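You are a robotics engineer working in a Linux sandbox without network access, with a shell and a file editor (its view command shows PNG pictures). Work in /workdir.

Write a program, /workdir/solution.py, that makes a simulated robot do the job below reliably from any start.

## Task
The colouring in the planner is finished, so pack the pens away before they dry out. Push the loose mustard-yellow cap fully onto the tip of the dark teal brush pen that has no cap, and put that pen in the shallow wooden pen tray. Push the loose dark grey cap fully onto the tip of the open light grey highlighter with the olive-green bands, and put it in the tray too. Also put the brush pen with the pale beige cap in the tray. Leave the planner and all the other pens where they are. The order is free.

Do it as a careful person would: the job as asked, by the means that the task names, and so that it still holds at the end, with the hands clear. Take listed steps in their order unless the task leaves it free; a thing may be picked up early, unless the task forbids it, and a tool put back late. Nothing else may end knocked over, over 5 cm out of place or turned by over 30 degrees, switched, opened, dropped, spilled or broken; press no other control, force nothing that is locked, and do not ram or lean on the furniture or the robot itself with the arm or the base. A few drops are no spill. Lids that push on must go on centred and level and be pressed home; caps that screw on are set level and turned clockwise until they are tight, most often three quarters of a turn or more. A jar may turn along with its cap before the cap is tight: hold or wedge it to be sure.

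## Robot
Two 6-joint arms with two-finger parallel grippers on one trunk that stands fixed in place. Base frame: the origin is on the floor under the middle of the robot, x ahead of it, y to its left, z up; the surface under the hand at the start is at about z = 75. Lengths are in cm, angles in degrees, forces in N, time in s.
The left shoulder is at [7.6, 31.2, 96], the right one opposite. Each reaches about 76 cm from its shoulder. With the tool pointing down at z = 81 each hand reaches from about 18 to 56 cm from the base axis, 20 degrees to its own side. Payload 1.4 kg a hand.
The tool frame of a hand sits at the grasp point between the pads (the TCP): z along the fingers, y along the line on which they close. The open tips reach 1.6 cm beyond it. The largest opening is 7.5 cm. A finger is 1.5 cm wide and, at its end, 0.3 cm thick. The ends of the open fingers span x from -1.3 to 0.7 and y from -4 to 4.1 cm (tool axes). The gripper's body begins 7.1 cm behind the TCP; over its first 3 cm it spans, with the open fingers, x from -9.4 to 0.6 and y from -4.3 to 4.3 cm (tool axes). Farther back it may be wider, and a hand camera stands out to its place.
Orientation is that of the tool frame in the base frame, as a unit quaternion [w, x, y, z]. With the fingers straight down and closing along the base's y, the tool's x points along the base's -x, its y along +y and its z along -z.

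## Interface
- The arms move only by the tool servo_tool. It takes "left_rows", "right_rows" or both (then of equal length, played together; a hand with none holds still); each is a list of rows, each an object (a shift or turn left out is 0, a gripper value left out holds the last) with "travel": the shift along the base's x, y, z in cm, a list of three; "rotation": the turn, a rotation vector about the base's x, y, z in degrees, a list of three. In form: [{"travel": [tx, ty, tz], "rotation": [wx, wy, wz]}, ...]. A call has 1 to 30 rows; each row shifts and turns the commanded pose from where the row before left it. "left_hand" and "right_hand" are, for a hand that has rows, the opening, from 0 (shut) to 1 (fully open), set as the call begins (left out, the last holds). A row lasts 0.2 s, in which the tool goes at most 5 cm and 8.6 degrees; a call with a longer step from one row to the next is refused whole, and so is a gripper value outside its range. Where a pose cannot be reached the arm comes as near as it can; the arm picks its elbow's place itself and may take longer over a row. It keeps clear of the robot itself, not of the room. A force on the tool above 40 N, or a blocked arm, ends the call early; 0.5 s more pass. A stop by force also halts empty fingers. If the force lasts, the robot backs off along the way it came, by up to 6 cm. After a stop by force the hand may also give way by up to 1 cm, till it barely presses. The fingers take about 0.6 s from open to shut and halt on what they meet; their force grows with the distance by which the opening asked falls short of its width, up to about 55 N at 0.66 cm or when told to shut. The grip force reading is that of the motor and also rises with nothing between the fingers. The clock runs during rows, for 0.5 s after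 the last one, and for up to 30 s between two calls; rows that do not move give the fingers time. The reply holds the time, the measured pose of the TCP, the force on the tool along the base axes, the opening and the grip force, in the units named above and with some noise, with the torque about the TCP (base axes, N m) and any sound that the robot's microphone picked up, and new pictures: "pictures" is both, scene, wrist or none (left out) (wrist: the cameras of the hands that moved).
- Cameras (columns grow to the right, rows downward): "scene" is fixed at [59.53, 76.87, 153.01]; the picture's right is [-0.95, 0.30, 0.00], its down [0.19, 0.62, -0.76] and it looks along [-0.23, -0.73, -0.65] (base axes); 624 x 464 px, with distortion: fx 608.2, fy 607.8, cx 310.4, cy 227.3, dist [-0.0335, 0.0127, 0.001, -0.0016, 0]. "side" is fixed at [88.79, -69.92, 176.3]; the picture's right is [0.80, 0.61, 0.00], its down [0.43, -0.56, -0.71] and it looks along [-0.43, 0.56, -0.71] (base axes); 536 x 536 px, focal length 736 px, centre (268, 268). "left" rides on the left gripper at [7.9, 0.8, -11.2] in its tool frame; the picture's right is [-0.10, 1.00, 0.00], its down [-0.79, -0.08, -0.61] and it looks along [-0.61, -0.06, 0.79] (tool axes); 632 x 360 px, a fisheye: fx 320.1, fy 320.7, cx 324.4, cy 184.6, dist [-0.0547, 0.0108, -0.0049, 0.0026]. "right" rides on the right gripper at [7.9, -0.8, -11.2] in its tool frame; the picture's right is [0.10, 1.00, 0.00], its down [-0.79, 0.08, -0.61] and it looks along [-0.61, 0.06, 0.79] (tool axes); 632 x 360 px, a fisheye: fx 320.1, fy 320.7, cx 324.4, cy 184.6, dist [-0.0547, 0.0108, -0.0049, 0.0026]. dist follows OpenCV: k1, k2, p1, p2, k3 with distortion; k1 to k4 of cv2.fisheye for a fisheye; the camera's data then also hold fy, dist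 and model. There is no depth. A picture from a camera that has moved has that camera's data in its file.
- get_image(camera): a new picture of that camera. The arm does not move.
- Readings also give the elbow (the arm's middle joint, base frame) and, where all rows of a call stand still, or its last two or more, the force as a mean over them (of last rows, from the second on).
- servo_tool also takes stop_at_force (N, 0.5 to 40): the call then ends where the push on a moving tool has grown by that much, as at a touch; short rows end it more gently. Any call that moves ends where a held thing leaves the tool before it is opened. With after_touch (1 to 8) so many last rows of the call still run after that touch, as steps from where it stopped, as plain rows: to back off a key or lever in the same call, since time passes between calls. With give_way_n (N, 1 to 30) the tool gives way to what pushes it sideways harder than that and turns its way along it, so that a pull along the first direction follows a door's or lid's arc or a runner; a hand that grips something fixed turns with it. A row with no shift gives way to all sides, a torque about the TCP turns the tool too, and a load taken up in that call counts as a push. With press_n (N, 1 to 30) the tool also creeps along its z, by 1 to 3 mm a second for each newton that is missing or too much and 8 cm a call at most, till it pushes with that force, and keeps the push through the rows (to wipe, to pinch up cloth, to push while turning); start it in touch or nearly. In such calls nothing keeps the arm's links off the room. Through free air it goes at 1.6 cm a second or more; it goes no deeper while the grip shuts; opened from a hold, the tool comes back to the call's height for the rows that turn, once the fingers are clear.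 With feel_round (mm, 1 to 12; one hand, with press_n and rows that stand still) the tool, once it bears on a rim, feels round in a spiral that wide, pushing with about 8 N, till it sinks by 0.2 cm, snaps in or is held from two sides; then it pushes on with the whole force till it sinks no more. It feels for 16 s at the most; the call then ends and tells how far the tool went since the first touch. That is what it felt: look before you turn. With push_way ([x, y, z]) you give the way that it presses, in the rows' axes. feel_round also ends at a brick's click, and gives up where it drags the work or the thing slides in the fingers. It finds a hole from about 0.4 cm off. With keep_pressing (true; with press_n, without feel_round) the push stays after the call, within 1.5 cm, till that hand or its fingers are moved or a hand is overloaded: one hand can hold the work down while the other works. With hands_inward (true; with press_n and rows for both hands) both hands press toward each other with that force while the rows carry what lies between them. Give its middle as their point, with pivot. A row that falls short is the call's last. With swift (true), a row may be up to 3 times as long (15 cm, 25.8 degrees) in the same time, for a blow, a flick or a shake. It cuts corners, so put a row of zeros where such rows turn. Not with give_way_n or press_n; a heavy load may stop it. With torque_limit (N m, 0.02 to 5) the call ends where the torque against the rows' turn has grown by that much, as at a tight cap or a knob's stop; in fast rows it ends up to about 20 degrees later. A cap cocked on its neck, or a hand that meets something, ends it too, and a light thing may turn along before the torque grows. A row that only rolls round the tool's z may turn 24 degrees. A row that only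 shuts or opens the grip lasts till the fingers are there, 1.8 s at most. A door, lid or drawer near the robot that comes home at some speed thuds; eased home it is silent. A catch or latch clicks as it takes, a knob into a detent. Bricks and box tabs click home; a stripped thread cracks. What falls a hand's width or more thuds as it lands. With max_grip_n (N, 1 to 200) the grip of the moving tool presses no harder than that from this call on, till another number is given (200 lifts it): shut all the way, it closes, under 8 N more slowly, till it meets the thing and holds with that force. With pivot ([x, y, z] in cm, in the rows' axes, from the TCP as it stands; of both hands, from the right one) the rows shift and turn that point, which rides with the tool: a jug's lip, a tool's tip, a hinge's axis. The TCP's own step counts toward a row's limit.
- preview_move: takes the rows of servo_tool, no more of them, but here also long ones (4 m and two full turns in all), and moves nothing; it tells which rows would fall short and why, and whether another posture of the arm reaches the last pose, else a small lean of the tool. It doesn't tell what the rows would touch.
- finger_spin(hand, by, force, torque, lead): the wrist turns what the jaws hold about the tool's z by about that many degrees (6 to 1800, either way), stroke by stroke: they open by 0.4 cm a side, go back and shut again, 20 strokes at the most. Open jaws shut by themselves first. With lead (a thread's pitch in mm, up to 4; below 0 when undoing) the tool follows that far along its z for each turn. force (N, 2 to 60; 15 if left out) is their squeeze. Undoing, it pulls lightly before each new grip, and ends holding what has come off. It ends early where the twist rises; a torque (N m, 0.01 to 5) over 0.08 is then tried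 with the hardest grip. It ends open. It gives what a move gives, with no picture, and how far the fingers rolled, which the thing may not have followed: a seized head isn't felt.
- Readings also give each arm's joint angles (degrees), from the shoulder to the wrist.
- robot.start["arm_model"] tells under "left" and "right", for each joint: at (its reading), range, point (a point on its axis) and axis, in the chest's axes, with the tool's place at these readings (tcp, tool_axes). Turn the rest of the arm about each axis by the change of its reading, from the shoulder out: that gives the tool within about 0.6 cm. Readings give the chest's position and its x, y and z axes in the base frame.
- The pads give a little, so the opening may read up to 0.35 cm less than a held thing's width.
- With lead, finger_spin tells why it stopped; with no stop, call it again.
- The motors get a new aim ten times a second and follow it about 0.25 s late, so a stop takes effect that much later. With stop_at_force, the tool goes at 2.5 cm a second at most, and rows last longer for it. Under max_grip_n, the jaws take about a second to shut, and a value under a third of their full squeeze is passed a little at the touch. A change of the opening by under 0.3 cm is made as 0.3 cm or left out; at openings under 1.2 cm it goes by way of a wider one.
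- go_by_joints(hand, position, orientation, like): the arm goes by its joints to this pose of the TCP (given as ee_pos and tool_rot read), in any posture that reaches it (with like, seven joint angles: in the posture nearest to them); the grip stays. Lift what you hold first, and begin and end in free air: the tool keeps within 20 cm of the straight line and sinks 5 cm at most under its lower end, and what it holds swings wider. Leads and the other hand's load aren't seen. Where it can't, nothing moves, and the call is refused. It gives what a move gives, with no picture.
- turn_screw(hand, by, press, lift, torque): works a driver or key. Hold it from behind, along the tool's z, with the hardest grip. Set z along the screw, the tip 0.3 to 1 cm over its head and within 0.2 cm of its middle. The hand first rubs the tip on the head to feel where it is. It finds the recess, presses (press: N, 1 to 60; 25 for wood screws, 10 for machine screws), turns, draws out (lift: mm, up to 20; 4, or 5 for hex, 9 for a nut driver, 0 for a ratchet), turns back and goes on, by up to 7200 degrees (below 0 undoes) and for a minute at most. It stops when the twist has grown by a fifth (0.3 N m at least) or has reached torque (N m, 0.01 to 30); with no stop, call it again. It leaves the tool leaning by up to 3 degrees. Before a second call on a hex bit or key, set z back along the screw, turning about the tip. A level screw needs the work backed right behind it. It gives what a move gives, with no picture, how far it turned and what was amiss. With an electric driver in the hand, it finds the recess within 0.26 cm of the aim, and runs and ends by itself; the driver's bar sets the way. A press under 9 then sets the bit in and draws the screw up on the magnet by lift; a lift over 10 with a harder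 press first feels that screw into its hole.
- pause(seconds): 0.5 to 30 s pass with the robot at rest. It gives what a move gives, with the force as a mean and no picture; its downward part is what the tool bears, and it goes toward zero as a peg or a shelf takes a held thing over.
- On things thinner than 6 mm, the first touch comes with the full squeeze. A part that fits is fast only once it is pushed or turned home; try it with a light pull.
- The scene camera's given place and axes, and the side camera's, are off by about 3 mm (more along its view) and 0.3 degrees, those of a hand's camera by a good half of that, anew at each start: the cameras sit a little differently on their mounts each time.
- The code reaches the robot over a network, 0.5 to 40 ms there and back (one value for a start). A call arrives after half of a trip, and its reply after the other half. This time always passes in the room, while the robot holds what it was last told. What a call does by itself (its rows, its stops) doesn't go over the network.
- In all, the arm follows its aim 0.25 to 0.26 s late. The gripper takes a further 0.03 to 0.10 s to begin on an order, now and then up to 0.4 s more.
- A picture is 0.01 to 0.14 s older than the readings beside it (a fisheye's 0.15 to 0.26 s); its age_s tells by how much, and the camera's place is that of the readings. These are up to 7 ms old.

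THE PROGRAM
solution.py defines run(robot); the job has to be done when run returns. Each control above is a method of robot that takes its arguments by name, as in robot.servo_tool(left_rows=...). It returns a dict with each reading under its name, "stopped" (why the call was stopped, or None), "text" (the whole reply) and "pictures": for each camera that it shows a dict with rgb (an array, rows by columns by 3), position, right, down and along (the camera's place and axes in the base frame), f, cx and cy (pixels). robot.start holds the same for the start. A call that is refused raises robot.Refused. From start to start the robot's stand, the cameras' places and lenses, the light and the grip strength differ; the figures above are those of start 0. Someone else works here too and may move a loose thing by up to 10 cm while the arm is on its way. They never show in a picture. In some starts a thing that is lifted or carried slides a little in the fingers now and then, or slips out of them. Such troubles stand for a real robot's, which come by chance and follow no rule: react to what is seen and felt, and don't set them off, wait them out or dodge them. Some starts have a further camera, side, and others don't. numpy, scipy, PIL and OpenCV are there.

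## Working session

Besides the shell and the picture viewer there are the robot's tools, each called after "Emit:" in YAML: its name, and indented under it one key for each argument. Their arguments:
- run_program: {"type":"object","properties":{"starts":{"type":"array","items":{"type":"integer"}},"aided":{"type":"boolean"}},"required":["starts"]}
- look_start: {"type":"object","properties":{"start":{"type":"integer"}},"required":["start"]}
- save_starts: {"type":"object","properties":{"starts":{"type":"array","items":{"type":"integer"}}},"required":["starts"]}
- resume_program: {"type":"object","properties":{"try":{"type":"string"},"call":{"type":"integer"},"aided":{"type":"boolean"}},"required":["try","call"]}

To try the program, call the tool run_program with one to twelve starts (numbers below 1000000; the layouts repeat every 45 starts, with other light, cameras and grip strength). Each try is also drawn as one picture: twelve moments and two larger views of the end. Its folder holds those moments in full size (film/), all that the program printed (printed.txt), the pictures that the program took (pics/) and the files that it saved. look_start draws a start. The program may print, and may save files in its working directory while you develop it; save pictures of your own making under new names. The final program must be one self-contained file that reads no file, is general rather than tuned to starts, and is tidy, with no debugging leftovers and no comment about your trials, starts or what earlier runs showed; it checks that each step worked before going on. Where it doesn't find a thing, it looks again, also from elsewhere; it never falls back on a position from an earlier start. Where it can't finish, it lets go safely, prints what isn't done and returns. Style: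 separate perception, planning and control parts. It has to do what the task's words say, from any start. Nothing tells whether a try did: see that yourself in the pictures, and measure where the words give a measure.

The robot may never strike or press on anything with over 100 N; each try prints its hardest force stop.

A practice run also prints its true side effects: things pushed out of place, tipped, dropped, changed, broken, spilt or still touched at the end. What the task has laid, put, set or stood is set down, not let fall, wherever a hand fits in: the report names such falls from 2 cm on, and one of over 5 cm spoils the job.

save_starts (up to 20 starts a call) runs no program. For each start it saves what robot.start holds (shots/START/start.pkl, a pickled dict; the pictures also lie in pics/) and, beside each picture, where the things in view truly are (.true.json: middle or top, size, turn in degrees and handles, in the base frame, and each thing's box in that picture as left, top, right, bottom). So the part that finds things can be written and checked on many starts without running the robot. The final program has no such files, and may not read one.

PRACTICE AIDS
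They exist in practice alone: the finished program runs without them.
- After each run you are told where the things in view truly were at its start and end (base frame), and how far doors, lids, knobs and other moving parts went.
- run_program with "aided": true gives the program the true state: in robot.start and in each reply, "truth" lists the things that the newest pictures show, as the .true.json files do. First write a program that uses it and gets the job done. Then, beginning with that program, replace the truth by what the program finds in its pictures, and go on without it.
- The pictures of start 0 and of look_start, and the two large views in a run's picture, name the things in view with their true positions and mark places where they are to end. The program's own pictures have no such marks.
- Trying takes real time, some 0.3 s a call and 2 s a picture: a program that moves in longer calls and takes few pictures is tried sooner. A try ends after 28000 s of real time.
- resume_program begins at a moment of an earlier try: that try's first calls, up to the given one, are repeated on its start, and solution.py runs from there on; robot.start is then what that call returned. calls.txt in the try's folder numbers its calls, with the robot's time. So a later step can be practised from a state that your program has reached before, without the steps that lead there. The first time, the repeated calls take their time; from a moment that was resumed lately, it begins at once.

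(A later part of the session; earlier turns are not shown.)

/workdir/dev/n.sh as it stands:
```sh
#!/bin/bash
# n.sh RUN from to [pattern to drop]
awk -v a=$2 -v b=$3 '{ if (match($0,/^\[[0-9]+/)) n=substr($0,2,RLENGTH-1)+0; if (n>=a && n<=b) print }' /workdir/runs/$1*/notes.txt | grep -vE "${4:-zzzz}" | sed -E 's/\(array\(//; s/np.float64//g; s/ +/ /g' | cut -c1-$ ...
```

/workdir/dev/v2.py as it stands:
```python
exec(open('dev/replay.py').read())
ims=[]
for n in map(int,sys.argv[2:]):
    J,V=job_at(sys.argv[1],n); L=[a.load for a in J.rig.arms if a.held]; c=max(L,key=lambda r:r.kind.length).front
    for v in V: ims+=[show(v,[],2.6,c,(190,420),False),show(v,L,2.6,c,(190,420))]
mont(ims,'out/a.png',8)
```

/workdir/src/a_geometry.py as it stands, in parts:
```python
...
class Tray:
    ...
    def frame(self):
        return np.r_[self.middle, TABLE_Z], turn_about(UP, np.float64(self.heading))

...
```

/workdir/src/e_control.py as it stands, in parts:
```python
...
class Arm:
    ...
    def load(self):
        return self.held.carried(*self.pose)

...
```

```bash
cd /workdir; for s in 0 1 3 8 9; do echo "== $s"; grep -E "MSG|TROUBLE|MEET|CAPPED|TAKE|PUT" runs/015_start$s/notes.txt | sed -E "s/; the commanded pose.*//; s/None None \[.(left|right) hand out of reach, approached as far as the arm can/\1 OOR/; s/np.float64//g; s/ +/ /g" | grep -v "cut short" | cut -c1-150 | awk '{k=$0; sub(/^[^ ]+ [^ ]+ /,"",k); if(k!=p) print; p=k}' | head -${N:-34}; done
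```

```text
== 0
[30 t75] TAKE open highlighter right back 4.3 way [1. 0. 0.]
[40 t108] PUT right open highlighter mid [38. -6. 76.05] hd 180.0 rise 0.0
[51 t127] TAKE grey cap right back 2.9 way [0.64 0. 0.77]
[60 t143] TAKE open highlighter left back 4.3 way [ 0.98 0. -0.21]
[71 t168] MEET left [40. 21. 82.] -135.0 0.26 [20. 70.]
[92 t212] MSG None snap ['heard: snap']
[98 t222] CAPPED
[98 t222] PUT left capped highlighter mid [37.99 -6.9 76.05] hd 180.0 rise -0.0
[111 t251] TAKE mustard cap left back 4.0 way [-1. -0. -0.]
[121 t273] PUT left mustard cap mid [34. 18. 75.61] hd -20.0 rise 0.0
[133 t294] TAKE open brush pen left back 12.6 way [-0.98 -0. 0.21]
[144 t316] PUT left open brush pen mid [46. 26. 75.5] hd -100.0 rise 0.0
[156 t339] TAKE mustard cap right back 4.0 way [1. 0. 0.]
[168 t370] TAKE open brush pen left back 4.9 way [1. 0. 0.]
[179 t396] MEET left [ 37. -24. 82.] 75.0 -0.26 [-70. 0.]
[182 t410] MSG right OOR: row 10 (row 10: the arm would meet the other arm; short by 1.9 cm and 5.0 degrees)']
[182 t410] MEET left [ 37. -24. 82.] 75.0 -0.26 [-70. 0.]
[208 t455] TROUBLE the mustard cap does not go over the tip
[210 t460] MEET left [ 37. -24. 82.] 75.0 -0.26 [-70. 0.]
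[236 t507] MSG stopped in row 4 (left hand): the arm was blocked
[240 t517] PUT left open brush pen mid [38. 20. 75.5] hd 160.0 rise 0.0
[241 t521] TROUBLE the right hand fell short
[242 t523] PUT left open brush pen mid [38. 20. 75.5] hd 160.0 rise 0.0
[255 t549] PUT right mustard cap mid [ 34. -38. 75.61] hd 180.0 rise 0.0
[256 t552] TROUBLE the left hand fell short
[316 t701] TROUBLE the right hand fell short
== 1
[30 t72] TAKE open highlighter right back 8.7 way [1. 0. 0.]
[39 t103] PUT right open highlighter mid [30. 16. 75.55] hd 140.0 rise 0.0
[52 t128] TAKE grey cap right back 2.9 way [0.64 0. 0.77]
[63 t150] TAKE open highlighter left back 4.3 way [1. 0. 0.]
[74 t173] MEET left [31. 24. 82.] -45.0 0.26 [-40. -50.]
[106 t234] TROUBLE the grey cap does not line up with its pen
[108 t239] MEET left [31. 24. 82.] -45.0 0.26 [-40. -50.]
[127 t281] TROUBLE the grey cap does not go over the tip
[129 t286] MEET left [31. 27. 82.] -60.0 0.26 [-30. -60.]
[157 t338] MSG None snap ['heard: snap']
[163 t349] CAPPED
[163 t349] PUT left capped highlighter mid [ 32.71 -11.9 76.05] hd 179.5 rise -0.0
[178 t381] TAKE mustard cap left back 4.0 way [-1. -0. -0.]
[189 t404] PUT left mustard cap mid [34. 14. 75.61] hd -20.0 rise 0.0
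[200 t423] TAKE open brush pen left back 12.5 way [-1. -0. -0.]
[210 t442] PUT left open brush pen mid [44. 22. 75.5] hd 80.0 rise 0.0
[223 t466] TAKE mustard cap right back 4.0 way [1. 0. 0.]
[236 t498] TAKE open brush pen left back 4.9 way [1. 0. 0.]
[249 t527] MEET left [ 34. -30. 82.] -150.0 -0.26 [50. 40.]
[270 t570] MSG stopped in row 4 (left hand): the arm was blocked
[275 t582] MEET left [ 34. -30. 82.] -150.0 -0.26 [50. 40.]
[298 t629] MSG stopped in row 5 (left hand): the arm was blocked
[300 t635] MEET left [ 46. -30. 82.] -135.0 -0.26 [70. 30.]
[320 t676] TROUBLE the mustard cap does not go over the tip
[322 t681] PUT left open brush pen mid [42. 18. 75.5] hd -160.0 rise 0.0
[335 t710] PUT right mustard cap mid [ 32. -38. 75.61] hd 160.0 rise 0.0
[345 t729] TROUBLE the mustard cap does not go down
[361 t765] PUT right mustard cap mid [ 36. -38. 75.61] hd 180.0 rise 0.0
[371 t787] TROUBLE the mustard cap does not go down
[388 t826] PUT right mustard cap mid [ 36. -38. 75.61] hd 180.0 rise 0.0
[398 t847] TROUBLE the mustard cap does not go down
[414 t884] PUT right mustard cap mid [ 36. -38. 75.61] hd 180.0 rise 0.0
[424 t906] TROUBLE the mustard cap does not go down
[440 t942] PUT right mustard cap mid [ 36. -38. 75.61] hd 180.0 rise 0.0
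== 3
[30 t73] TAKE open highlighter right back 6.2 way [1. 0. 0.]
[40 t108] PUT right open highlighter mid [34. -8. 76.05] hd 180.0 rise 0.0
[51 t127] TAKE grey cap right back 2.9 way [0.64 0. 0.77]
[60 t145] TAKE open highlighter left back 4.3 way [1. 0. 0.]
[72 t172] MEET left [34. 24. 82.] -60.0 0.26 [-20. -70.]
[94 t214] MSG None snap ['heard: snap']
[100 t224] CAPPED
[100 t224] PUT left capped highlighter mid [33.45 -7.09 76.05] hd -178.9 rise -0.0
[114 t256] TAKE mustard cap left back 4.0 way [-1. -0. -0.]
[124 t278] PUT left mustard cap mid [34. 18. 75.61] hd -20.0 rise 0.0
[137 t300] TAKE open brush pen left back 12.5 way [-1. -0. -0.]
[148 t322] PUT left open brush pen mid [44. 26. 75.5] hd -100.0 rise 0.0
[160 t346] TAKE mustard cap right back 4.0 way [1. 0. 0.]
[173 t378] TAKE open brush pen left back 4.9 way [1. 0. 0.]
[184 t404] MEET left [ 37. -30. 82.] -135.0 -0.26 [60. 30.]
[186 t415] MSG stopped in row 15 (right hand): the held thing left the tool
[202 t456] TAKE mustard cap right back 4.0 way [1. 0. 0.]
[213 t476] MEET left [ 37. -30. 82.] -120.0 -0.26 [70. 20.]
[237 t527] MSG left OOR: row 2 (row 2: the arm would meet the robot's body; short by 0.8 cm and 1.0 degrees)"]
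[241 t540] MEET left [ 34. -24. 82.] -135.0 -0.26 [50. 40.]
[242 t546] MSG stopped in row 22 (right hand): the held thing left the tool
[243 t547] MSG left OOR: row 1 (row 1: the arm would meet the robot's body; short by 2.4 cm and 4.0 degrees)"]
[259 t588] PUT left open brush pen mid [36. 38. 75.5] hd -100.0 rise 0.0
[273 t619] TAKE beige-capped pen left back 6.1 way [-0.84 -0. 0.54]
[285 t643] PUT left beige-capped pen mid [33.02 -4.34 76. ] hd 0.6 rise 0.0
== 8
[30 t73] TAKE grey cap right back 2.9 way [0.64 0. 0.77]
[40 t109] TAKE open highlighter left back 4.1 way [ 0.84 0. -0.54]
[53 t137] PUT left open highlighter mid [ 36. -22. 75.55] hd 120.0 rise 0.0
[66 t162] TAKE open highlighter left back 4.2 way [ 0.91 0. -0.41]
[76 t179] MEET left [37. 30. 82.] -90.0 0.26 [-20. -70.]
[98 t222] TROUBLE the grey cap does not line up with its pen
[100 t227] MEET left [37. 27. 82.] -75.0 0.26 [-20. -70.]
[123 t271] MSG None snap ['heard: snap']
[129 t282] CAPPED
[129 t282] PUT left capped highlighter mid [37.96 -7.3 76.05] hd -179.7 rise -0.0
[144 t314] TAKE mustard cap left back 2.4 way [-1. -0. -0.]
[154 t335] PUT left mustard cap mid [32. 18. 75.61] hd -20.0 rise 0.0
[164 t352] TAKE open brush pen left back 12.5 way [-1. -0. -0.]
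[174 t373] PUT left open brush pen mid [46. 26. 75.5] hd -100.0 rise 0.0
[187 t398] TAKE mustard cap right back 4.0 way [1. 0. 0.]
[200 t430] TAKE open brush pen left back 4.9 way [1. 0. 0.]
[210 t455] MEET left [40. 30. 82.] -60.0 0.0 [-20. -60.]
[241 t511] MSG stopped in row 4 (right hand): the arm was blocked
[246 t523] MEET left [40. 30. 82.] -60.0 0.0 [-20. -60.]
[277 t582] MSG None snap ['heard: snap', 'stops so far: 1']
[283 t594] CAPPED
[283 t594] PUT left capped brush pen mid [38.3 -4.65 76. ] hd 179.8 rise -0.0
[286 t608] TROUBLE the left hand fell short
[301 t644] PUT left capped brush pen mid [37.8 -4.44 76. ] hd -179.8 rise -0.0
[303 t655] TROUBLE the left hand fell short
[318 t692] PUT left capped brush pen mid [37.8 -4.44 76. ] hd 180.0 rise -0.0
[320 t703] TROUBLE the left hand fell short
[335 t741] PUT left capped brush pen mid [40. 38. 75.5] hd -120.0 rise 0.0
[349 t770] TAKE beige-capped pen left back 9.6 way [-0.91 -0. 0.41]
[350 t774] TROUBLE the left hand fell short
[351 t775] MSG left OOR: row 1 (row 1: the arm is stretched; short by 1.9 cm and 1.0 degrees)', 'stops so far: 1']
[381 t848] TAKE beige-capped pen left back 13.4 way [-0.91 -0. 0.41]
[393 t876] PUT left beige-capped pen mid [37.95 -4.56 76. ] hd 0.1 rise 0.0
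== 9
[30 t72] TAKE open highlighter right back 8.7 way [1. 0. 0.]
[39 t105] PUT right open highlighter mid [32. 16. 75.55] hd 140.0 rise 0.0
[51 t128] TAKE grey cap right back 2.9 way [0.64 0. 0.77]
[63 t152] TAKE open highlighter left back 4.3 way [1. 0. 0.]
[73 t172] MEET left [31. 30. 82.] -45.0 0.26 [-30. -60.]
[100 t225] TROUBLE the grey cap does not line up with its pen
[104 t233] MEET left [31. 30. 82.] -45.0 0.26 [-30. -60.]
[136 t293] MSG None snap ['heard: snap']
[142 t304] CAPPED
[142 t304] PUT left capped highlighter mid [ 33.15 -12.04 76.05] hd 180.0 rise -0.0
[157 t337] TAKE mustard cap left back 4.0 way [-1. -0. -0.]
[166 t357] PUT left mustard cap mid [36. 22. 75.61] hd -100.0 rise 0.0
[177 t378] TAKE open brush pen left back 12.5 way [-1. -0. -0.]
[188 t401] PUT left open brush pen mid [28. 20. 75.5] hd -100.0 rise 0.0
[201 t425] TAKE mustard cap left back 4.0 way [1. 0. 0.]
[212 t447] TAKE open brush pen right back 4.9 way [ 0.98 0. -0.21]
[224 t475] MEET right [37. 21. 82.] -75.0 0.0 [60. 10.]
[226 t483] MSG left OOR: row 11 (row 11: the arm would meet the other arm; short by 0.4 cm and 1.0 degrees)']
[226 t483] MEET right [37. 21. 82.] -75.0 0.0 [60. 10.]
[229 t493] MSG left OOR: row 11 (row 11: the arm would meet the other arm; short by 0.9 cm and 2.0 degrees)']
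[229 t493] MEET right [37. 21. 79.6] -75.0 0.0 [60. 10.]
[256 t541] MSG None snap ['heard: snap']
[262 t552] CAPPED
[262 t552] PUT right capped brush pen mid [28. 20. 75.5] hd -60.0 rise 0.0
[276 t582] TAKE capped brush pen left back 9.4 way [-1. -0. -0.]
[288 t608] PUT left capped brush pen mid [33.77 -9.4 76. ] hd 1.5 rise 0.0
[301 t633] TAKE capped brush pen right back 9.4 way [-1. -0. -0.]
[313 t660] PUT right capped brush pen mid [33.77 -9.49 76. ] hd 1.5 rise 0.0
[325 t679] TAKE capped brush pen right back 9.4 way [-1. -0. -0.]
[335 t696] PUT right capped brush pen mid [33.15 -9.39 76. ] hd -0.0 rise 0.0
[347 t716] TAKE beige-capped pen left back 6.1 way [-0.84 -0. 0.54]
[356 t736] MSG None pop ['heard: pop']
[358 t740] PUT left beige-capped pen mid [ 33.05 -14.86 76. ] hd -0.0 rise 0.0
[363 t749] TROUBLE the tray does not show where it was
```

```bash
cd /workdir; W=175 dev/n.sh 015_start0 184 243 " load | face " | cut -d' ' -f1,3- | head -75
```

```text
[186 SIGHT False gap 3.50 miss 0.27 skew 1.6
[187 glide left [-0.05 -0.03 -0.21]
[189 glide right [ 0.13 0.05 -0.11]
[190 SIGHT True gap 1.49 miss 0.89 skew 0.3
[191 glide right [-0.05 -0.11 0.03]
[192 SIGHT True gap 1.10 miss 0.04 skew 0.3
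[195 glide right [-0.1 0.02 0.07]
[196 SIGHT True gap 0.58 miss 0.05 skew 1.1
[199 glide right [-0.09 -0.06 -0.09]
[200 SIGHT True gap -0.74 miss 0.13 skew 6.9
[202 glide right [ 0. 0.07 -0.02]
[203 SIGHT True gap -0.61 miss 0.09 skew 2.8
[205 glide right [ 0.01 -0.06 -0. ]
[206 SIGHT True gap -0.77 miss 0.07 skew 0.0
[207 glide right [ 0.23 0.43 -0.21]
[208 glide right [ 0.33 0.86 -0.21]
[208 TROUBLE the mustard cap does not go over the tip
[209 glide right [-0.02 0.01 0.01]
[210 glide right [ 0.16 -0.09 -0.03]
[210 survey Tray(middle=array([38.1, 0. ]), heading=(-0.04502416022622535), edge=(-2.2000000000000353)) 
 pen mid [63.23 15.83 75.5 ] hd -24.0 rise -0.0 
 highlighter mid [38.1 -7.17 76.05] hd -179.9 rise -0.0
[210 MEET left [ 37. -24. 82.] 75.0 -0.26 [-70. 0.]
[214 SIGHT False gap 2.70 miss 0.32 skew 0.6
[216 glide left [ 0.01 -0.04 0.09]
[217 glide right [ 0.03 0.07 -0.03]
[218 SIGHT False gap 1.43 miss 0.04 skew 0.4
[220 glide right [-0.03 0.03 -0.01]
[221 SIGHT True gap 0.64 miss 0.11 skew 0.8
[224 glide right [-0.08 0.02 -0.09]
[225 SIGHT True gap -0.68 miss 0.12 skew 3.0
[227 glide right [ 0.05 -0.05 0.02]
[228 SIGHT True gap -0.73 miss 0.01 skew 0.6
[229 glide right [ 0.03 -0.06 0.04]
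[230 glide right [0.06 0.06 0.09]
[231 glide right [ 0.01 0. -0.16]
[231 threaded gap -3.45 miss 0.14 skew 0.3
[232 press 3.0 gap -3.91 miss 0.14 skew 1.2 [] strain 2.4 2.1
[233 press 7.0 gap -4.16 miss 0.21 skew 1.7 [] strain 4.7 5.8
[234 press 10.0 gap -4.38 miss 0.18 skew 2.1 [] strain 7.3 8.4
[235 press 12.0 gap -4.52 miss 0.21 skew 2.3 [] strain 8.8 10.3
[236 MSG stopped in row 4 (left hand): the arm was blocked; the commanded pose is now the measured one None ['stops so far: 1', 'stopped in row 4 (left hand): the arm wa
[236 TROUBLE a move was cut short: stopped in row 4 (left hand): the arm was blocked; the commanded pose is now the measured one
[237 glide right [-0.79 -1.36 0.93]
[238 glide right [-0.86 -1.29 0.94]
[239 glide right [-0.77 -1.2 0.92]
[240 glide right [-0.77 -1.27 1.09]
[240 survey Tray(middle=array([38.1, 0. ]), heading=(-0.04502416022622535), edge=(-2.2000000000000353)) 
 pen mid [63.23 15.83 75.5 ] hd -24.0 rise -0.0 
 highlighter mid [38.1 -7.17 76.05] hd -179.9 rise -0.0
[240 PUT left open brush pen mid [38. 20. 75.5] hd 160.0 rise 0.0
[241 TROUBLE the right hand fell short
[242 glide left [ 0.32 1.42 -0.81]
[242 survey Tray(middle=array([38.1, 0. ]), heading=(-0.04502416022622535), edge=(-2.2000000000000353)) 
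 pen mid [63.23 15.83 75.5 ] hd -24.0 rise -0.0 
 highlighter mid [38.1 -7.17 76.05] hd -179.9 rise -0.0
[242 PUT left open brush pen mid [38. 20. 75.5] hd 160.0 rise 0.0
```

```bash
cd /workdir; sed -i 's/    for v in V: ims+=.*/    for v in V: ims+=[show(v,L,2.0,c,(190,330),False)]/' dev/v2.py; W=200 dev/n.sh 015_start0 190 206 " load |glide" | cut -d' ' -f1,3- | sed -E 's/mid \[[^]]*\]//' | tail -15; python3 dev/v2.py 015_start0 190 192 196 200 203 206 221 228; python3 - <<'EOF'
import pickle,numpy as np
log=pickle.load(open('/workdir/runs/015_start0/log.pkl','rb'))
for n in list(range(231,244))+[256]:
    o=log[n][2]; print(n,o['left_ee_pos'],o['right_ee_pos'],o['left_contact_force'],o['right_contact_force'],o['left_grip_width'],o['right_grip_width'],o['left_joint angles'])
EOF
```

```text
[192 face open brush pen  hd 75.1 rise -14.9 sup 1.00 [2.2 0.6] moved [ 0. -0. -0.02] [ 1. -0.02 -0. ] T [ 35.3, -32.2, 83.7]), 21.0, 101)
[192 face mustard cap  hd -104.8 rise 15.2 sup 1.00 [2.4 0.8] moved [0. 0. 0.02] [ 1. 0.01 -0. ] T [ 37.5, -20.5, 81. ]), 162.0, 105)
[192 SIGHT True gap 1.10 miss 0.04 skew 0.3
[196 face open brush pen  hd 76.1 rise -15.0 sup 1.00 [2.2 1. ] moved [ 0. -0.01 0.05] [ 1. -0.02 -0.02] T [ 35.3, -32.2, 83.7]), 21.0, 101)
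[196 face mustard cap  hd -105.0 rise 15.1 sup 1.00 [2.4 1.2] moved [-0. -0. -0.04] [ 1. 0.01 -0. ] T [ 37.4, -21. , 81.2]), 162.0, 105)
[196 SIGHT True gap 0.58 miss 0.05 skew 1.1
[200 face open brush pen  hd 81.2 rise -12.5 sup 1.00 [2.2 2.4] moved [-0. 0.01 -0.04] [ 0.99 -0.01 -0.12] T [ 35.3, -32.3, 83.7]), 21.0, 101)
[200 face mustard cap  hd -103.3 rise 17.9 sup 1.00 [2.4 2.2] moved [ 0. -0.01 0.03] [ 1. 0. -0.06] T [ 36.9, -22.2, 81.4]), 164.0, 105)
[200 SIGHT True gap -0.74 miss 0.13 skew 6.9
[203 face open brush pen  hd 81.2 rise -12.4 sup 1.00 [2.4 2.4] moved [0. 0. 0.02] [ 0.99 -0.01 -0.12] T [ 35.3, -32.3, 83.7]), 21.0, 101)
[203 face mustard cap  hd -99.9 rise 9.8 sup 0.83 [2.4 1.4] moved [-0. 0.03 -0.02] [ 1. 0.02 -0.01] T [ 36.8, -22. , 81.7]), 170.0, 99)
[203 SIGHT True gap -0.61 miss 0.09 skew 2.8
[206 face open brush pen  hd 81.2 rise -12.5 sup 1.00 [2.2 2.4] moved [-0.01 -0.02 -0.06] [ 0.99 -0.01 -0.12] T [ 35.3, -32.3, 83.8]), 21.0, 101)
[206 face mustard cap  hd -98.8 rise 12.5 sup 0.83 [2.4 1.4] moved [-0. 0.01 -0.01] [ 1. 0.02 -0.01] T [ 36.8, -22.2, 81.6]), 170.0, 102)
[206 SIGHT True gap -0.77 miss 0.07 skew 0.0
231 [35.39, -28.13, 83.29] [37.09, -23.32, 82.62] [-0.8, 2.1, -0.1] [-1.1, -0.4, -0.8] 0.91 1.01 [76.1, 77.8, 0.0, 41.5, 4.4, 140.1, -40.6]
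232 [35.54, -27.91, 83.13] [37.01, -23.47, 82.61] [-1.2, 2.9, 0.8] [-1.6, 1.4, 0.0] 0.91 1.01 [76.0, 77.7, 0.0, 41.9, 4.3, 140.3, -40.7]
233 [35.62, -27.79, 83.04] [36.95, -23.55, 82.6] [-1.1, -8.6, -0.3] [3.7, 6.9, -0.8] 0.91 1.01 [75.9, 77.9, 0.0, 41.5, 4.9, 140.3, -40.6]
234 [35.66, -27.71, 82.96] [36.95, -23.66, 82.63] [-3.0, -6.1, 2.0] [1.4, 8.0, -2.6] 0.91 1.01 [75.8, 77.7, 0.0, 42.1, 4.5, 140.2, -40.8]
235 [35.71, -27.6, 82.89] [36.93, -23.66, 82.63] [-3.2, -7.4, 3.4] [1.6, 8.8, -3.3] 0.91 1.01 [75.8, 77.6, 0.0, 42.5, 4.5, 140.3, -40.9]
236 [35.37, -28.81, 83.19] [37.9, -22.34, 82.01] [-2.0, 7.0, 2.1] [-1.4, 1.0, -1.1] 0.91 1.01 [76.0, 77.1, 0.0, 42.9, 2.1, 137.4, -40.7]
237 [35.41, -28.05, 83.14] [38.35, -20.2, 81.68] [-2.9, 6.2, 0.7] [0.8, 0.7, -0.5] 0.91 1.01 [76.0, 77.1, 0.0, 42.8, 3.9, 139.4, -40.8]
238 [35.53, -27.75, 83.3] [38.19, -19.3, 81.93] [-1.4, 5.4, 1.4] [-3.6, -2.2, 0.0] 0.91 1.01 [76.0, 77.1, 0.0, 42.8, 4.1, 140.4, -41.1]
239 [35.54, -27.75, 83.29] [37.96, -18.74, 82.31] [-2.2, 7.0, 1.6] [-4.6, -2.5, -0.1] 0.91 1.01 [76.0, 77.2, 0.0, 42.8, 4.1, 140.4, -41.1]
240 [35.56, -27.75, 83.29] [38.04, -17.71, 83.41] [-2.7, 5.9, 1.7] [-4.1, -2.5, -0.3] 0.91 1.01 [76.0, 77.2, 0.0, 42.7, 4.1, 140.4, -41.1]
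241 [35.51, -27.83, 83.21] [30.62, -43.62, 81.42] [-1.9, 5.9, 1.3] [3.4, -0.7, -1.5] 0.91 1.01 [76.0, 77.2, 0.0, 42.7, 4.2, 140.1, -41.2]
242 [36.54, -24.02, 82.31] [30.61, -43.62, 81.42] [-2.5, 10.3, 1.1] [3.6, -1.0, -1.4] 0.91 1.01 [74.4, 71.1, 0.0, 57.2, -1.6, 142.0, -42.3]
243 [34.21, 22.59, 80.18] [30.6, -43.62, 81.43] [3.3, -1.0, -1.9] [3.1, -1.4, -1.6] 0.91 1.01 [15.0, 31.5, 0.0, 108.5, 46.2, 90.1, -1.3]
256 [31.63, 42.63, 92.13] [30.54, -43.6, 81.47] [-0.2, -0.8, -2.4] [2.3, -0.1, -1.3] 7.49 1.01 [-24.3, 19.4, 0.0, 96.6, 70.1, 90.8, -9.9]
```

View /workdir/out/a.png

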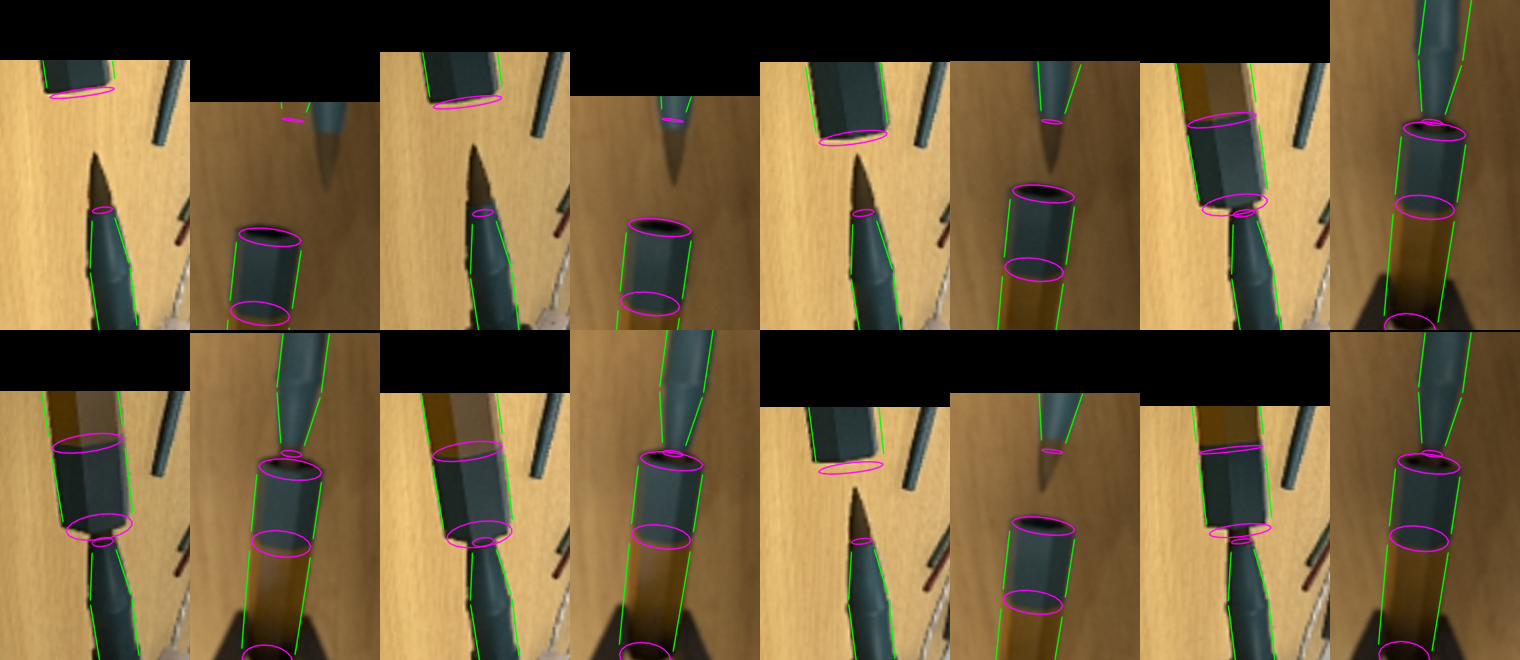

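```bash
cd /workdir; ls; wc -l src/*.py; cat src/a_geometry.py
```

```text
dev
old
out
pics
runs
shots
solution.py
src
start0
  357 src/a_geometry.py
  213 src/b_camera.py
  428 src/c_things.py
  293 src/d_planning.py
  182 src/e_control.py
  375 src/f_job.py
 1848 total
"""Cap the open brush pen and the highlighter, and pack them and the beige-capped pen into the tray.

Lengths are in cm, angles in degrees, forces in N.  The parts, in order:
geometry and models, perception, planning, control, and the job itself.
"""

from dataclasses import dataclass

import cv2
import numpy as np
from scipy import ndimage
from scipy.spatial.transform import Rotation

# ======================================================================
# Geometry and models
# ======================================================================

TABLE_Z = 75.0
UP = np.array([0.0, 0.0, 1.0])
DOWN = np.array([1e-4, 0.0, -1.0])  # a hair off plumb, so that it has a heading


def norm(v):
    return np.linalg.norm(v, axis=-1)


def unit(v):
    v = np.asarray(v, float)
    return v / norm(v)[..., None]


def dot(a, b):
    return (a * b).sum(-1)


def apply(matrix, v):
    return (matrix @ np.asarray(v, float)[..., None])[..., 0]


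def angle_between(a, b):
    return np.degrees(np.arccos(np.clip(dot(unit(a), unit(b)), -1, 1)))


def turn_about(axis, degrees):
    """Rotation matrices about one axis, for any array of angles."""
    cross = np.cross(np.eye(3), axis)
    a = np.radians(degrees)[..., None, None]
    return np.eye(3) + np.sin(a) * cross + (1 - np.cos(a)) * (cross @ cross)


def turn(vector):
    return Rotation.from_rotvec(vector, degrees=True).as_matrix()


def turn_vector(matrix):
    return Rotation.from_matrix(matrix).as_rotvec(degrees=True)


def direction(heading, rise=0.0):
    h, r = np.broadcast_arrays(np.radians(heading), np.radians(rise))
    return np.stack([np.cos(h) * np.cos(r), np.sin(h) * np.cos(r), np.sin(r)], -1)


def heading_of(v):
    return np.degrees(np.arctan2(v[..., 1], v[..., 0]))


def hand_axes(way, roll=0.0, lean=0.0):
    """Tool axes with the camera toward `way` and the fingers down, then rolled
    about that way and leant away from the camera's side."""
    way = unit(way)
    across = unit(np.cross(way, UP))
    upright = np.stack([way, across, np.cross(way, across)], -1)
    return upright @ turn_about([1, 0, 0], roll) @ turn_about([0, 1, 0], lean)


def grid(*axes):
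    """All combinations of the given values, as flat arrays."""
    return [a.ravel() for a in np.meshgrid(*[np.asarray(a, float) for a in axes], indexing="ij")]


class Kinematics:
    """One arm's chain.  `error` holds what calibration finds: six joint offsets,
    a shift and a tilt of the arm's foot, and a shift of the lens on the hand."""

    READINGS = [0, 1, 3, 4, 5, 6]
    STIFFNESS = np.array([80.0, 80.0, 80.0, 10.0, 10.0, 10.0])  # N m / rad
    USUAL_ERROR = np.array([0, 0, 0.4, 0, 0, 0, 0, 0, -0.14, 0, -0.86, 0, 0, 0])

    def __init__(self, start, side):
        model = start["arm_model"][side]
        chest, origin = np.array(start["chest axes"]).T, np.array(start["chest position"])
        self.side = side
        self.error = self.USUAL_ERROR.copy()
        self.rest = np.array(model["at"])[self.READINGS]
        self.points = np.array(model["point"])[self.READINGS] @ chest.T + origin
        self.axes = unit(np.array(model["axis"])[self.READINGS] @ chest.T)
        self.tcp = chest @ np.array(model["tcp"]) + origin
        self.tool = Rotation.from_matrix(chest @ np.array(model["tool_axes"]).T).as_matrix()

        tcp, tool, joints, axes = self.chain(np.array([0.0, 0.0, 90.0, 90.0, 90.0, 0.0]))
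        upper, fore = joints[2] - joints[1], joints[3] - joints[2]
        self.foot = np.array([joints[0, 0], joints[0, 1], joints[1, 2]])
        self.shoulder = joints[1, 0] - joints[0, 0]
        self.lengths = np.hypot(upper[0], upper[2]), np.hypot(fore[0], fore[2]), joints[3, 2] - joints[4, 2]
        self.straight = np.degrees(np.arctan2(fore[2], fore[0]))
        self.wrist = tool.T @ (np.array([joints[5, 0], joints[5, 1], joints[4, 2]]) - tcp)
        self.signs = np.sign([axes[0, 2], axes[4, 0], axes[5, 2]])
        self.low, self.high = np.array(model["range"], float)[self.READINGS].T
        self.low[2], self.high[2] = self.straight + 15, 160
        self.low[4], self.high[4] = self.low[4] + 15, self.high[4] - 15

    def chain(self, q):
        """TCP, tool axes, joint points and joint axes, as the motors read them."""
        axes_now, shift = np.broadcast_to(np.eye(3), q.shape[:-1] + (3, 3)), 0.0
        points, axes = [], []
        for i, (point, axis) in enumerate(zip(self.points, self.axes)):
            points.append(axes_now @ point + shift)
            axes.append(axes_now @ axis)
            axes_now = axes_now @ turn_about(axis, q[..., i] - self.rest[i])
            shift = points[-1] - axes_now @ point
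        return axes_now @ self.tcp + shift, axes_now @ self.tool, np.stack(points, -2), np.stack(axes, -2)

    def read_joints(self, tcp, tool):
        """Joint angles for a pose as the motors read it."""
        upper, fore, link = self.lengths
        wrist = tcp + tool @ self.wrist - self.foot
        azimuth = heading_of(wrist)
        out, across = direction(azimuth), direction(azimuth + 90)
        x, z = tool[..., 0], tool[..., 2]
        sway = np.arcsin(np.clip(dot(z, across), -1, 1))
        pitch = np.arctan2(dot(z, out), z[..., 2]) % (2 * np.pi)
        home = np.cos(pitch)[..., None] * out - np.sin(pitch)[..., None] * UP
        spin = np.arctan2(-dot(np.cross(home, x), z), dot(home, x))
        reach = norm(wrist[..., :2]) - link * np.sin(pitch) - self.shoulder
        height = wrist[..., 2] - link * np.cos(pitch)
        bend = np.arccos(np.clip((reach**2 + height**2 - upper**2 - fore**2) / (2 * upper * fore), -1, 1))
        lift = np.degrees(np.arctan2(reach, height) - np.arctan2(fore * np.sin(bend), upper + fore * np.cos(bend)))
        elbow = np.degrees(bend) + self.straight
        return np.stack([self.signs[0] * azimuth, lift, elbow, np.degrees(pitch) - lift - elbow,
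                         90 + self.signs[1] * np.degrees(sway), self.signs[2] * np.degrees(spin)], -1)

    def sag(self, q):
        """How far the joints yield to the arm's own weight, unseen by the motors."""
        upper, fore, pitch = np.moveaxis(np.radians(np.cumsum(q[..., 1:4], -1) - [0, self.straight, 0]), -1, 0)
        none = np.zeros_like(fore)
        return np.stack([none, 0.47 * np.sin(upper), 0.3 * np.sin(fore), 0.63 * np.sin(pitch),
                         -0.27 * np.cos(np.radians(q[..., 4])) * np.cos(pitch), none], -1)

    def pose(self, q, error=None):
        """True TCP and tool axes at these joint readings."""
        error = self.error if error is None else error
        tcp, tool, _, _ = self.chain(q + error[:6] + self.sag(q))
        tilt = turn([error[9], error[10], 0.0])
        return self.foot + error[6:9] + (tcp - self.foot) @ tilt.T, tilt @ tool

    def joints(self, tcp, tool):
        """Joint readings that truly put the tool there."""
        tilt = turn([self.error[9], self.error[10], 0.0])
        tcp = self.foot + (np.asarray(tcp, float) - self.foot - self.error[6:9]) @ tilt
        q = self.read_joints(tcp, tilt.T @ tool) - self.error[:6]
        return q - self.sag(q - self.sag(q))

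    def margin(self, q):
        """Degrees left to the nearest joint limit or stretched posture; below 0 out of reach."""
        bent = np.minimum(q[..., 2], q[..., 2] + self.error[2]) - self.low[2]
        return np.minimum(np.minimum(q - self.low, self.high - q).min(-1), bent)

    def strain(self, q, force, at):
        """How far beyond q the soft joints must be aimed to exert this force at that point."""
        _, _, points, axes = self.chain(q)
        torque = dot(np.cross(axes, (at[..., None, :] - points) / 100), force[..., None, :])
        return np.degrees(torque / self.STIFFNESS)

    def body(self, q):
        """Centres of the balls (radii: BODY_RADII) that enclose the hand and the outer arm."""
        tcp, tool = self.pose(q)
        _, _, points, axes = self.chain(q + self.error[:6])
        points = points + self.error[6:9]
        hand = tcp[..., None, :] + HAND_BALLS[:, :3] @ np.swapaxes(tool, -1, -2)
        motor = hand[..., -1, :] + 6.0 * self.signs[1] * axes[..., 4, :]
        forearm = [points[..., 3, :] + share * (points[..., 2, :] - points[..., 3, :]) for share in np.linspace(0, 1, 5)]
        return np.concatenate([hand, np.stack([motor] + forearm, -2)], -2)


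# Balls round the hand in tool axes (x, y, z, radius): fingers, palm, camera, wrist.
HAND_BALLS = np.array([
    [0.0, 0, 0.7, 0.9], [-0.9, 0, -1.6, 1.9], [-1.7, 0, -4.6, 3.1],
    [-1.5, 2.5, -8.2, 2.8], [-1.5, -2.5, -8.2, 2.8], [-7.3, 2.5, -8.2, 2.8], [-7.3, -2.5, -8.2, 2.8],
    [9.4, 0, -12.2, 2.4], [4.0, 0, -13.3, 1.6], [-4.4, 0, -12.5, 3.4], [-4.4, 0, -16.6, 3.4]])
FINGER_BALLS = 3
BODY_RADII = np.r_[HAND_BALLS[:, 3], 4.0, 4.8, 4.0, 4.0, 4.0, 5.0]
PLATFORM = np.array([[-10.0, -43.3, 79.8], [16.4, 43.3, 85.9]])


@dataclass(eq=False)
class Kind:
    """How a pen or cap looks, by the distance back from its front (the tip, the mouth, or a capped pen's cap).

    grip:    where the pads hold it best
    outline: (from, to, radius at each, +1 where it is bluer than wood, -1 where yellower)
    steps:   (place, radius, sign of the change in blueness going back, whether it is an end)
    colours: (from, to, colour)
    darkness: how much being darker than wood counts as being bluer
    """

    name: str
    length: float
    radius: float
    grip: float
    outline: tuple
    steps: tuple
    colours: tuple
    darkness: float = 0.0

    def under(self, cap, depth, name):
        """This pen with the cap pushed `depth` onto it."""
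        shift = cap.length - depth
        outline = [(cap.length - b, cap.length - a, rb, ra, sign) for a, b, ra, rb, sign in cap.outline]
        outline += [(a + shift, b + shift, *rest) for a, b, *rest in self.outline if a > depth]
        steps = [(cap.length - s, r, -sign, end) for s, r, sign, end in cap.steps if s > 0]
        steps += [(s + shift, *rest) for s, *rest in self.steps if s > depth + 0.4]
        colours = [(a + shift, b + shift, colour) for a, b, colour in self.colours if a > depth]
        colours += [(cap.length - b, cap.length - a, colour) for a, b, colour in cap.colours if a > 0]
        return Kind(name, self.length + shift, self.radius, self.grip + shift, tuple(outline), tuple(steps),
                    tuple(colours), cap.darkness / 2)


BRUSH_PEN = Kind(
    "open brush pen", 17.9, 0.5, 4.9,
    ((1.15, 2.2, 0.23, 0.41, 1), (2.3, 3.7, 0.42, 0.42, 1), (3.95, 14.4, 0.5, 0.5, 1), (14.5, 17.6, 0.5, 0.42, 1)),
    ((0.95, 0.2, 1, False), (17.9, 0.42, -1, True)),
    ((7.0, 11.0, "teal"), (15.0, 17.4, "teal"), (1.9, 3.6, "teal"), (-1.6, -0.4, "wood"), (-0.2, 0.5, "warm"),
     (18.6, 19.0, "warm")))
MUSTARD_CAP = Kind(
    "mustard cap", 4.8, 0.61, 4.0,
    ((0.2, 1.5, 0.65, 0.65, 1), (1.95, 4.55, 0.65, 0.63, -1)),
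    ((0.0, 0.62, 1, True), (1.7, 0.62, -1, False), (4.8, 0.6, 1, True)),
    ((0.45, 1.25, "teal"), (2.3, 4.3, "mustard"), (-1.5, -0.7, "warm"), (5.5, 6.0, "warm")))
BEIGE_CAP = Kind(
    "beige cap", 4.8, 0.61, 4.0, MUSTARD_CAP.outline[:1], MUSTARD_CAP.steps[:2],
    ((0.45, 1.25, "teal"), (2.4, 4.2, "beige")))
HIGHLIGHTER = Kind(
    "open highlighter", 12.4, 0.55, 4.3,
    ((0.75, 1.55, 0.3, 0.43, 1), (1.65, 2.3, 0.45, 0.45, 1), (5.3, 11.9, 0.55, 0.55, 1)),
    ((0.5, 0.25, 1, False), (2.7, 0.55, -1, False), (3.22, 0.55, 1, False), (3.63, 0.55, -1, False),
     (4.15, 0.55, 1, False), (4.56, 0.55, -1, False), (5.08, 0.55, 1, False), (12.4, 0.3, -1, True)),
    ((5.5, 11.8, "light"), (2.8, 5.0, "banded"), (1.1, 2.3, "light"), (-1.3, -0.4, "warm"), (13.1, 13.6, "warm")))
GREY_CAP = Kind(
    "grey cap", 3.6, 0.55, 2.75,
    ((0.2, 2.45, 0.55, 0.55, 1), (3.2, 3.45, 0.55, 0.55, 1)),
    ((0.0, 0.55, 1, True), (3.6, 0.5, -1, True)),
    ((0.5, 3.2, "dark"), (-1.6, -0.9, "warm"), (4.5, 5.2, "warm")), 0.45)


class Pair:
    """An open pen, its cap, how deep the tip goes in, and the two as one."""

    def __init__(self, pen, cap, depth, name):
        self.pen, self.cap, self.depth = pen, cap, depth
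        self.capped = pen.under(cap, depth, name)


PAIRS = (Pair(HIGHLIGHTER, GREY_CAP, 2.4, "capped highlighter"), Pair(BRUSH_PEN, MUSTARD_CAP, 3.8, "capped brush pen"))
BEIGE_PEN = BRUSH_PEN.under(BEIGE_CAP, 3.8, "beige-capped pen")


@dataclass
class Rod:
    """A pen or cap in place: its front, and the way that the front points.  Both may be arrays of places."""

    kind: Kind
    front: np.ndarray
    way: np.ndarray

    def at(self, back):
        return self.front - np.asarray(back, float)[..., None] * self.way

    def along(self, back):
        return self.front[..., None, :] - np.asarray(back, float)[:, None] * self.way[..., None, :]

    def spine(self, count=7):
        return self.along(np.linspace(0, self.kind.length, count))

    @property
    def middle(self):
        return self.at(self.kind.length / 2)

    @property
    def standing(self):
        return np.all(self.way[..., 2] < -0.9)

    @property
    def as_array(self):
        return Rod(self.kind, self.front[None], self.way[None])

    @property
    def pad_place(self):
        """For a rod in tool axes: how far behind its front the pads hold it."""
        return (self.front - UP) @ self.way

    @property
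    def centred(self):
        """For a rod in tool axes: its place once the pads have closed on it."""
        way = unit(self.way * [1, 0, 1])
        return Rod(self.kind, self.at(self.pad_place) * [1, 0, 1] + self.pad_place * way, way)

    def pick(self, index):
        return Rod(self.kind, self.front[index], self.way[index])

    def distance(self, points):
        """The level distance from the rod's surface to each point."""
        offset, run = (points - self.front)[..., :2], -self.kind.length * self.way[:2]
        share = np.clip(offset @ run / (run @ run + 1e-9), 0, 1)
        return norm(offset - share[..., None] * run) - self.kind.radius

    def in_hand(self, tcp, tool):
        return Rod(self.kind, (self.front - tcp) @ tool, self.way @ tool)

    def carried(self, tcp, tool):
        return Rod(self.kind, tcp + apply(tool, self.front), apply(tool, self.way))


@dataclass
class Tray:
    """The pen tray: its middle on the table, the heading along which pens lie in it,
    and how far to the left of its middle the row of pens begins that lay in it already."""

    middle: np.ndarray
    heading: float
    edge: float = 0.0

    INNER = np.array([9.9, 12.0])
    WALL = 0.5
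    FLOOR_Z = TABLE_Z + 0.5
    RIM_Z = TABLE_Z + 1.6

    @property
    def axes(self):
        return direction([self.heading, self.heading + 90])

    @property
    def frame(self):
        return np.r_[self.middle, TABLE_Z], turn_about(UP, np.float64(self.heading))

    def local(self, points):
        return (points[..., :2] - self.middle) @ self.axes[:, :2].T

    def point(self, along, across, z):
        return np.r_[self.middle, z] + np.stack(np.broadcast_arrays(along, across), -1) @ self.axes

    def inside(self, points):
        """How far within the walls the points are; below 0 outside."""
        return (self.INNER - np.abs(self.local(points))).min(-1)

    def taken(self, points):
        return (self.inside(points) > -self.WALL) & (self.local(points)[..., 1] > self.edge - 0.3)
```

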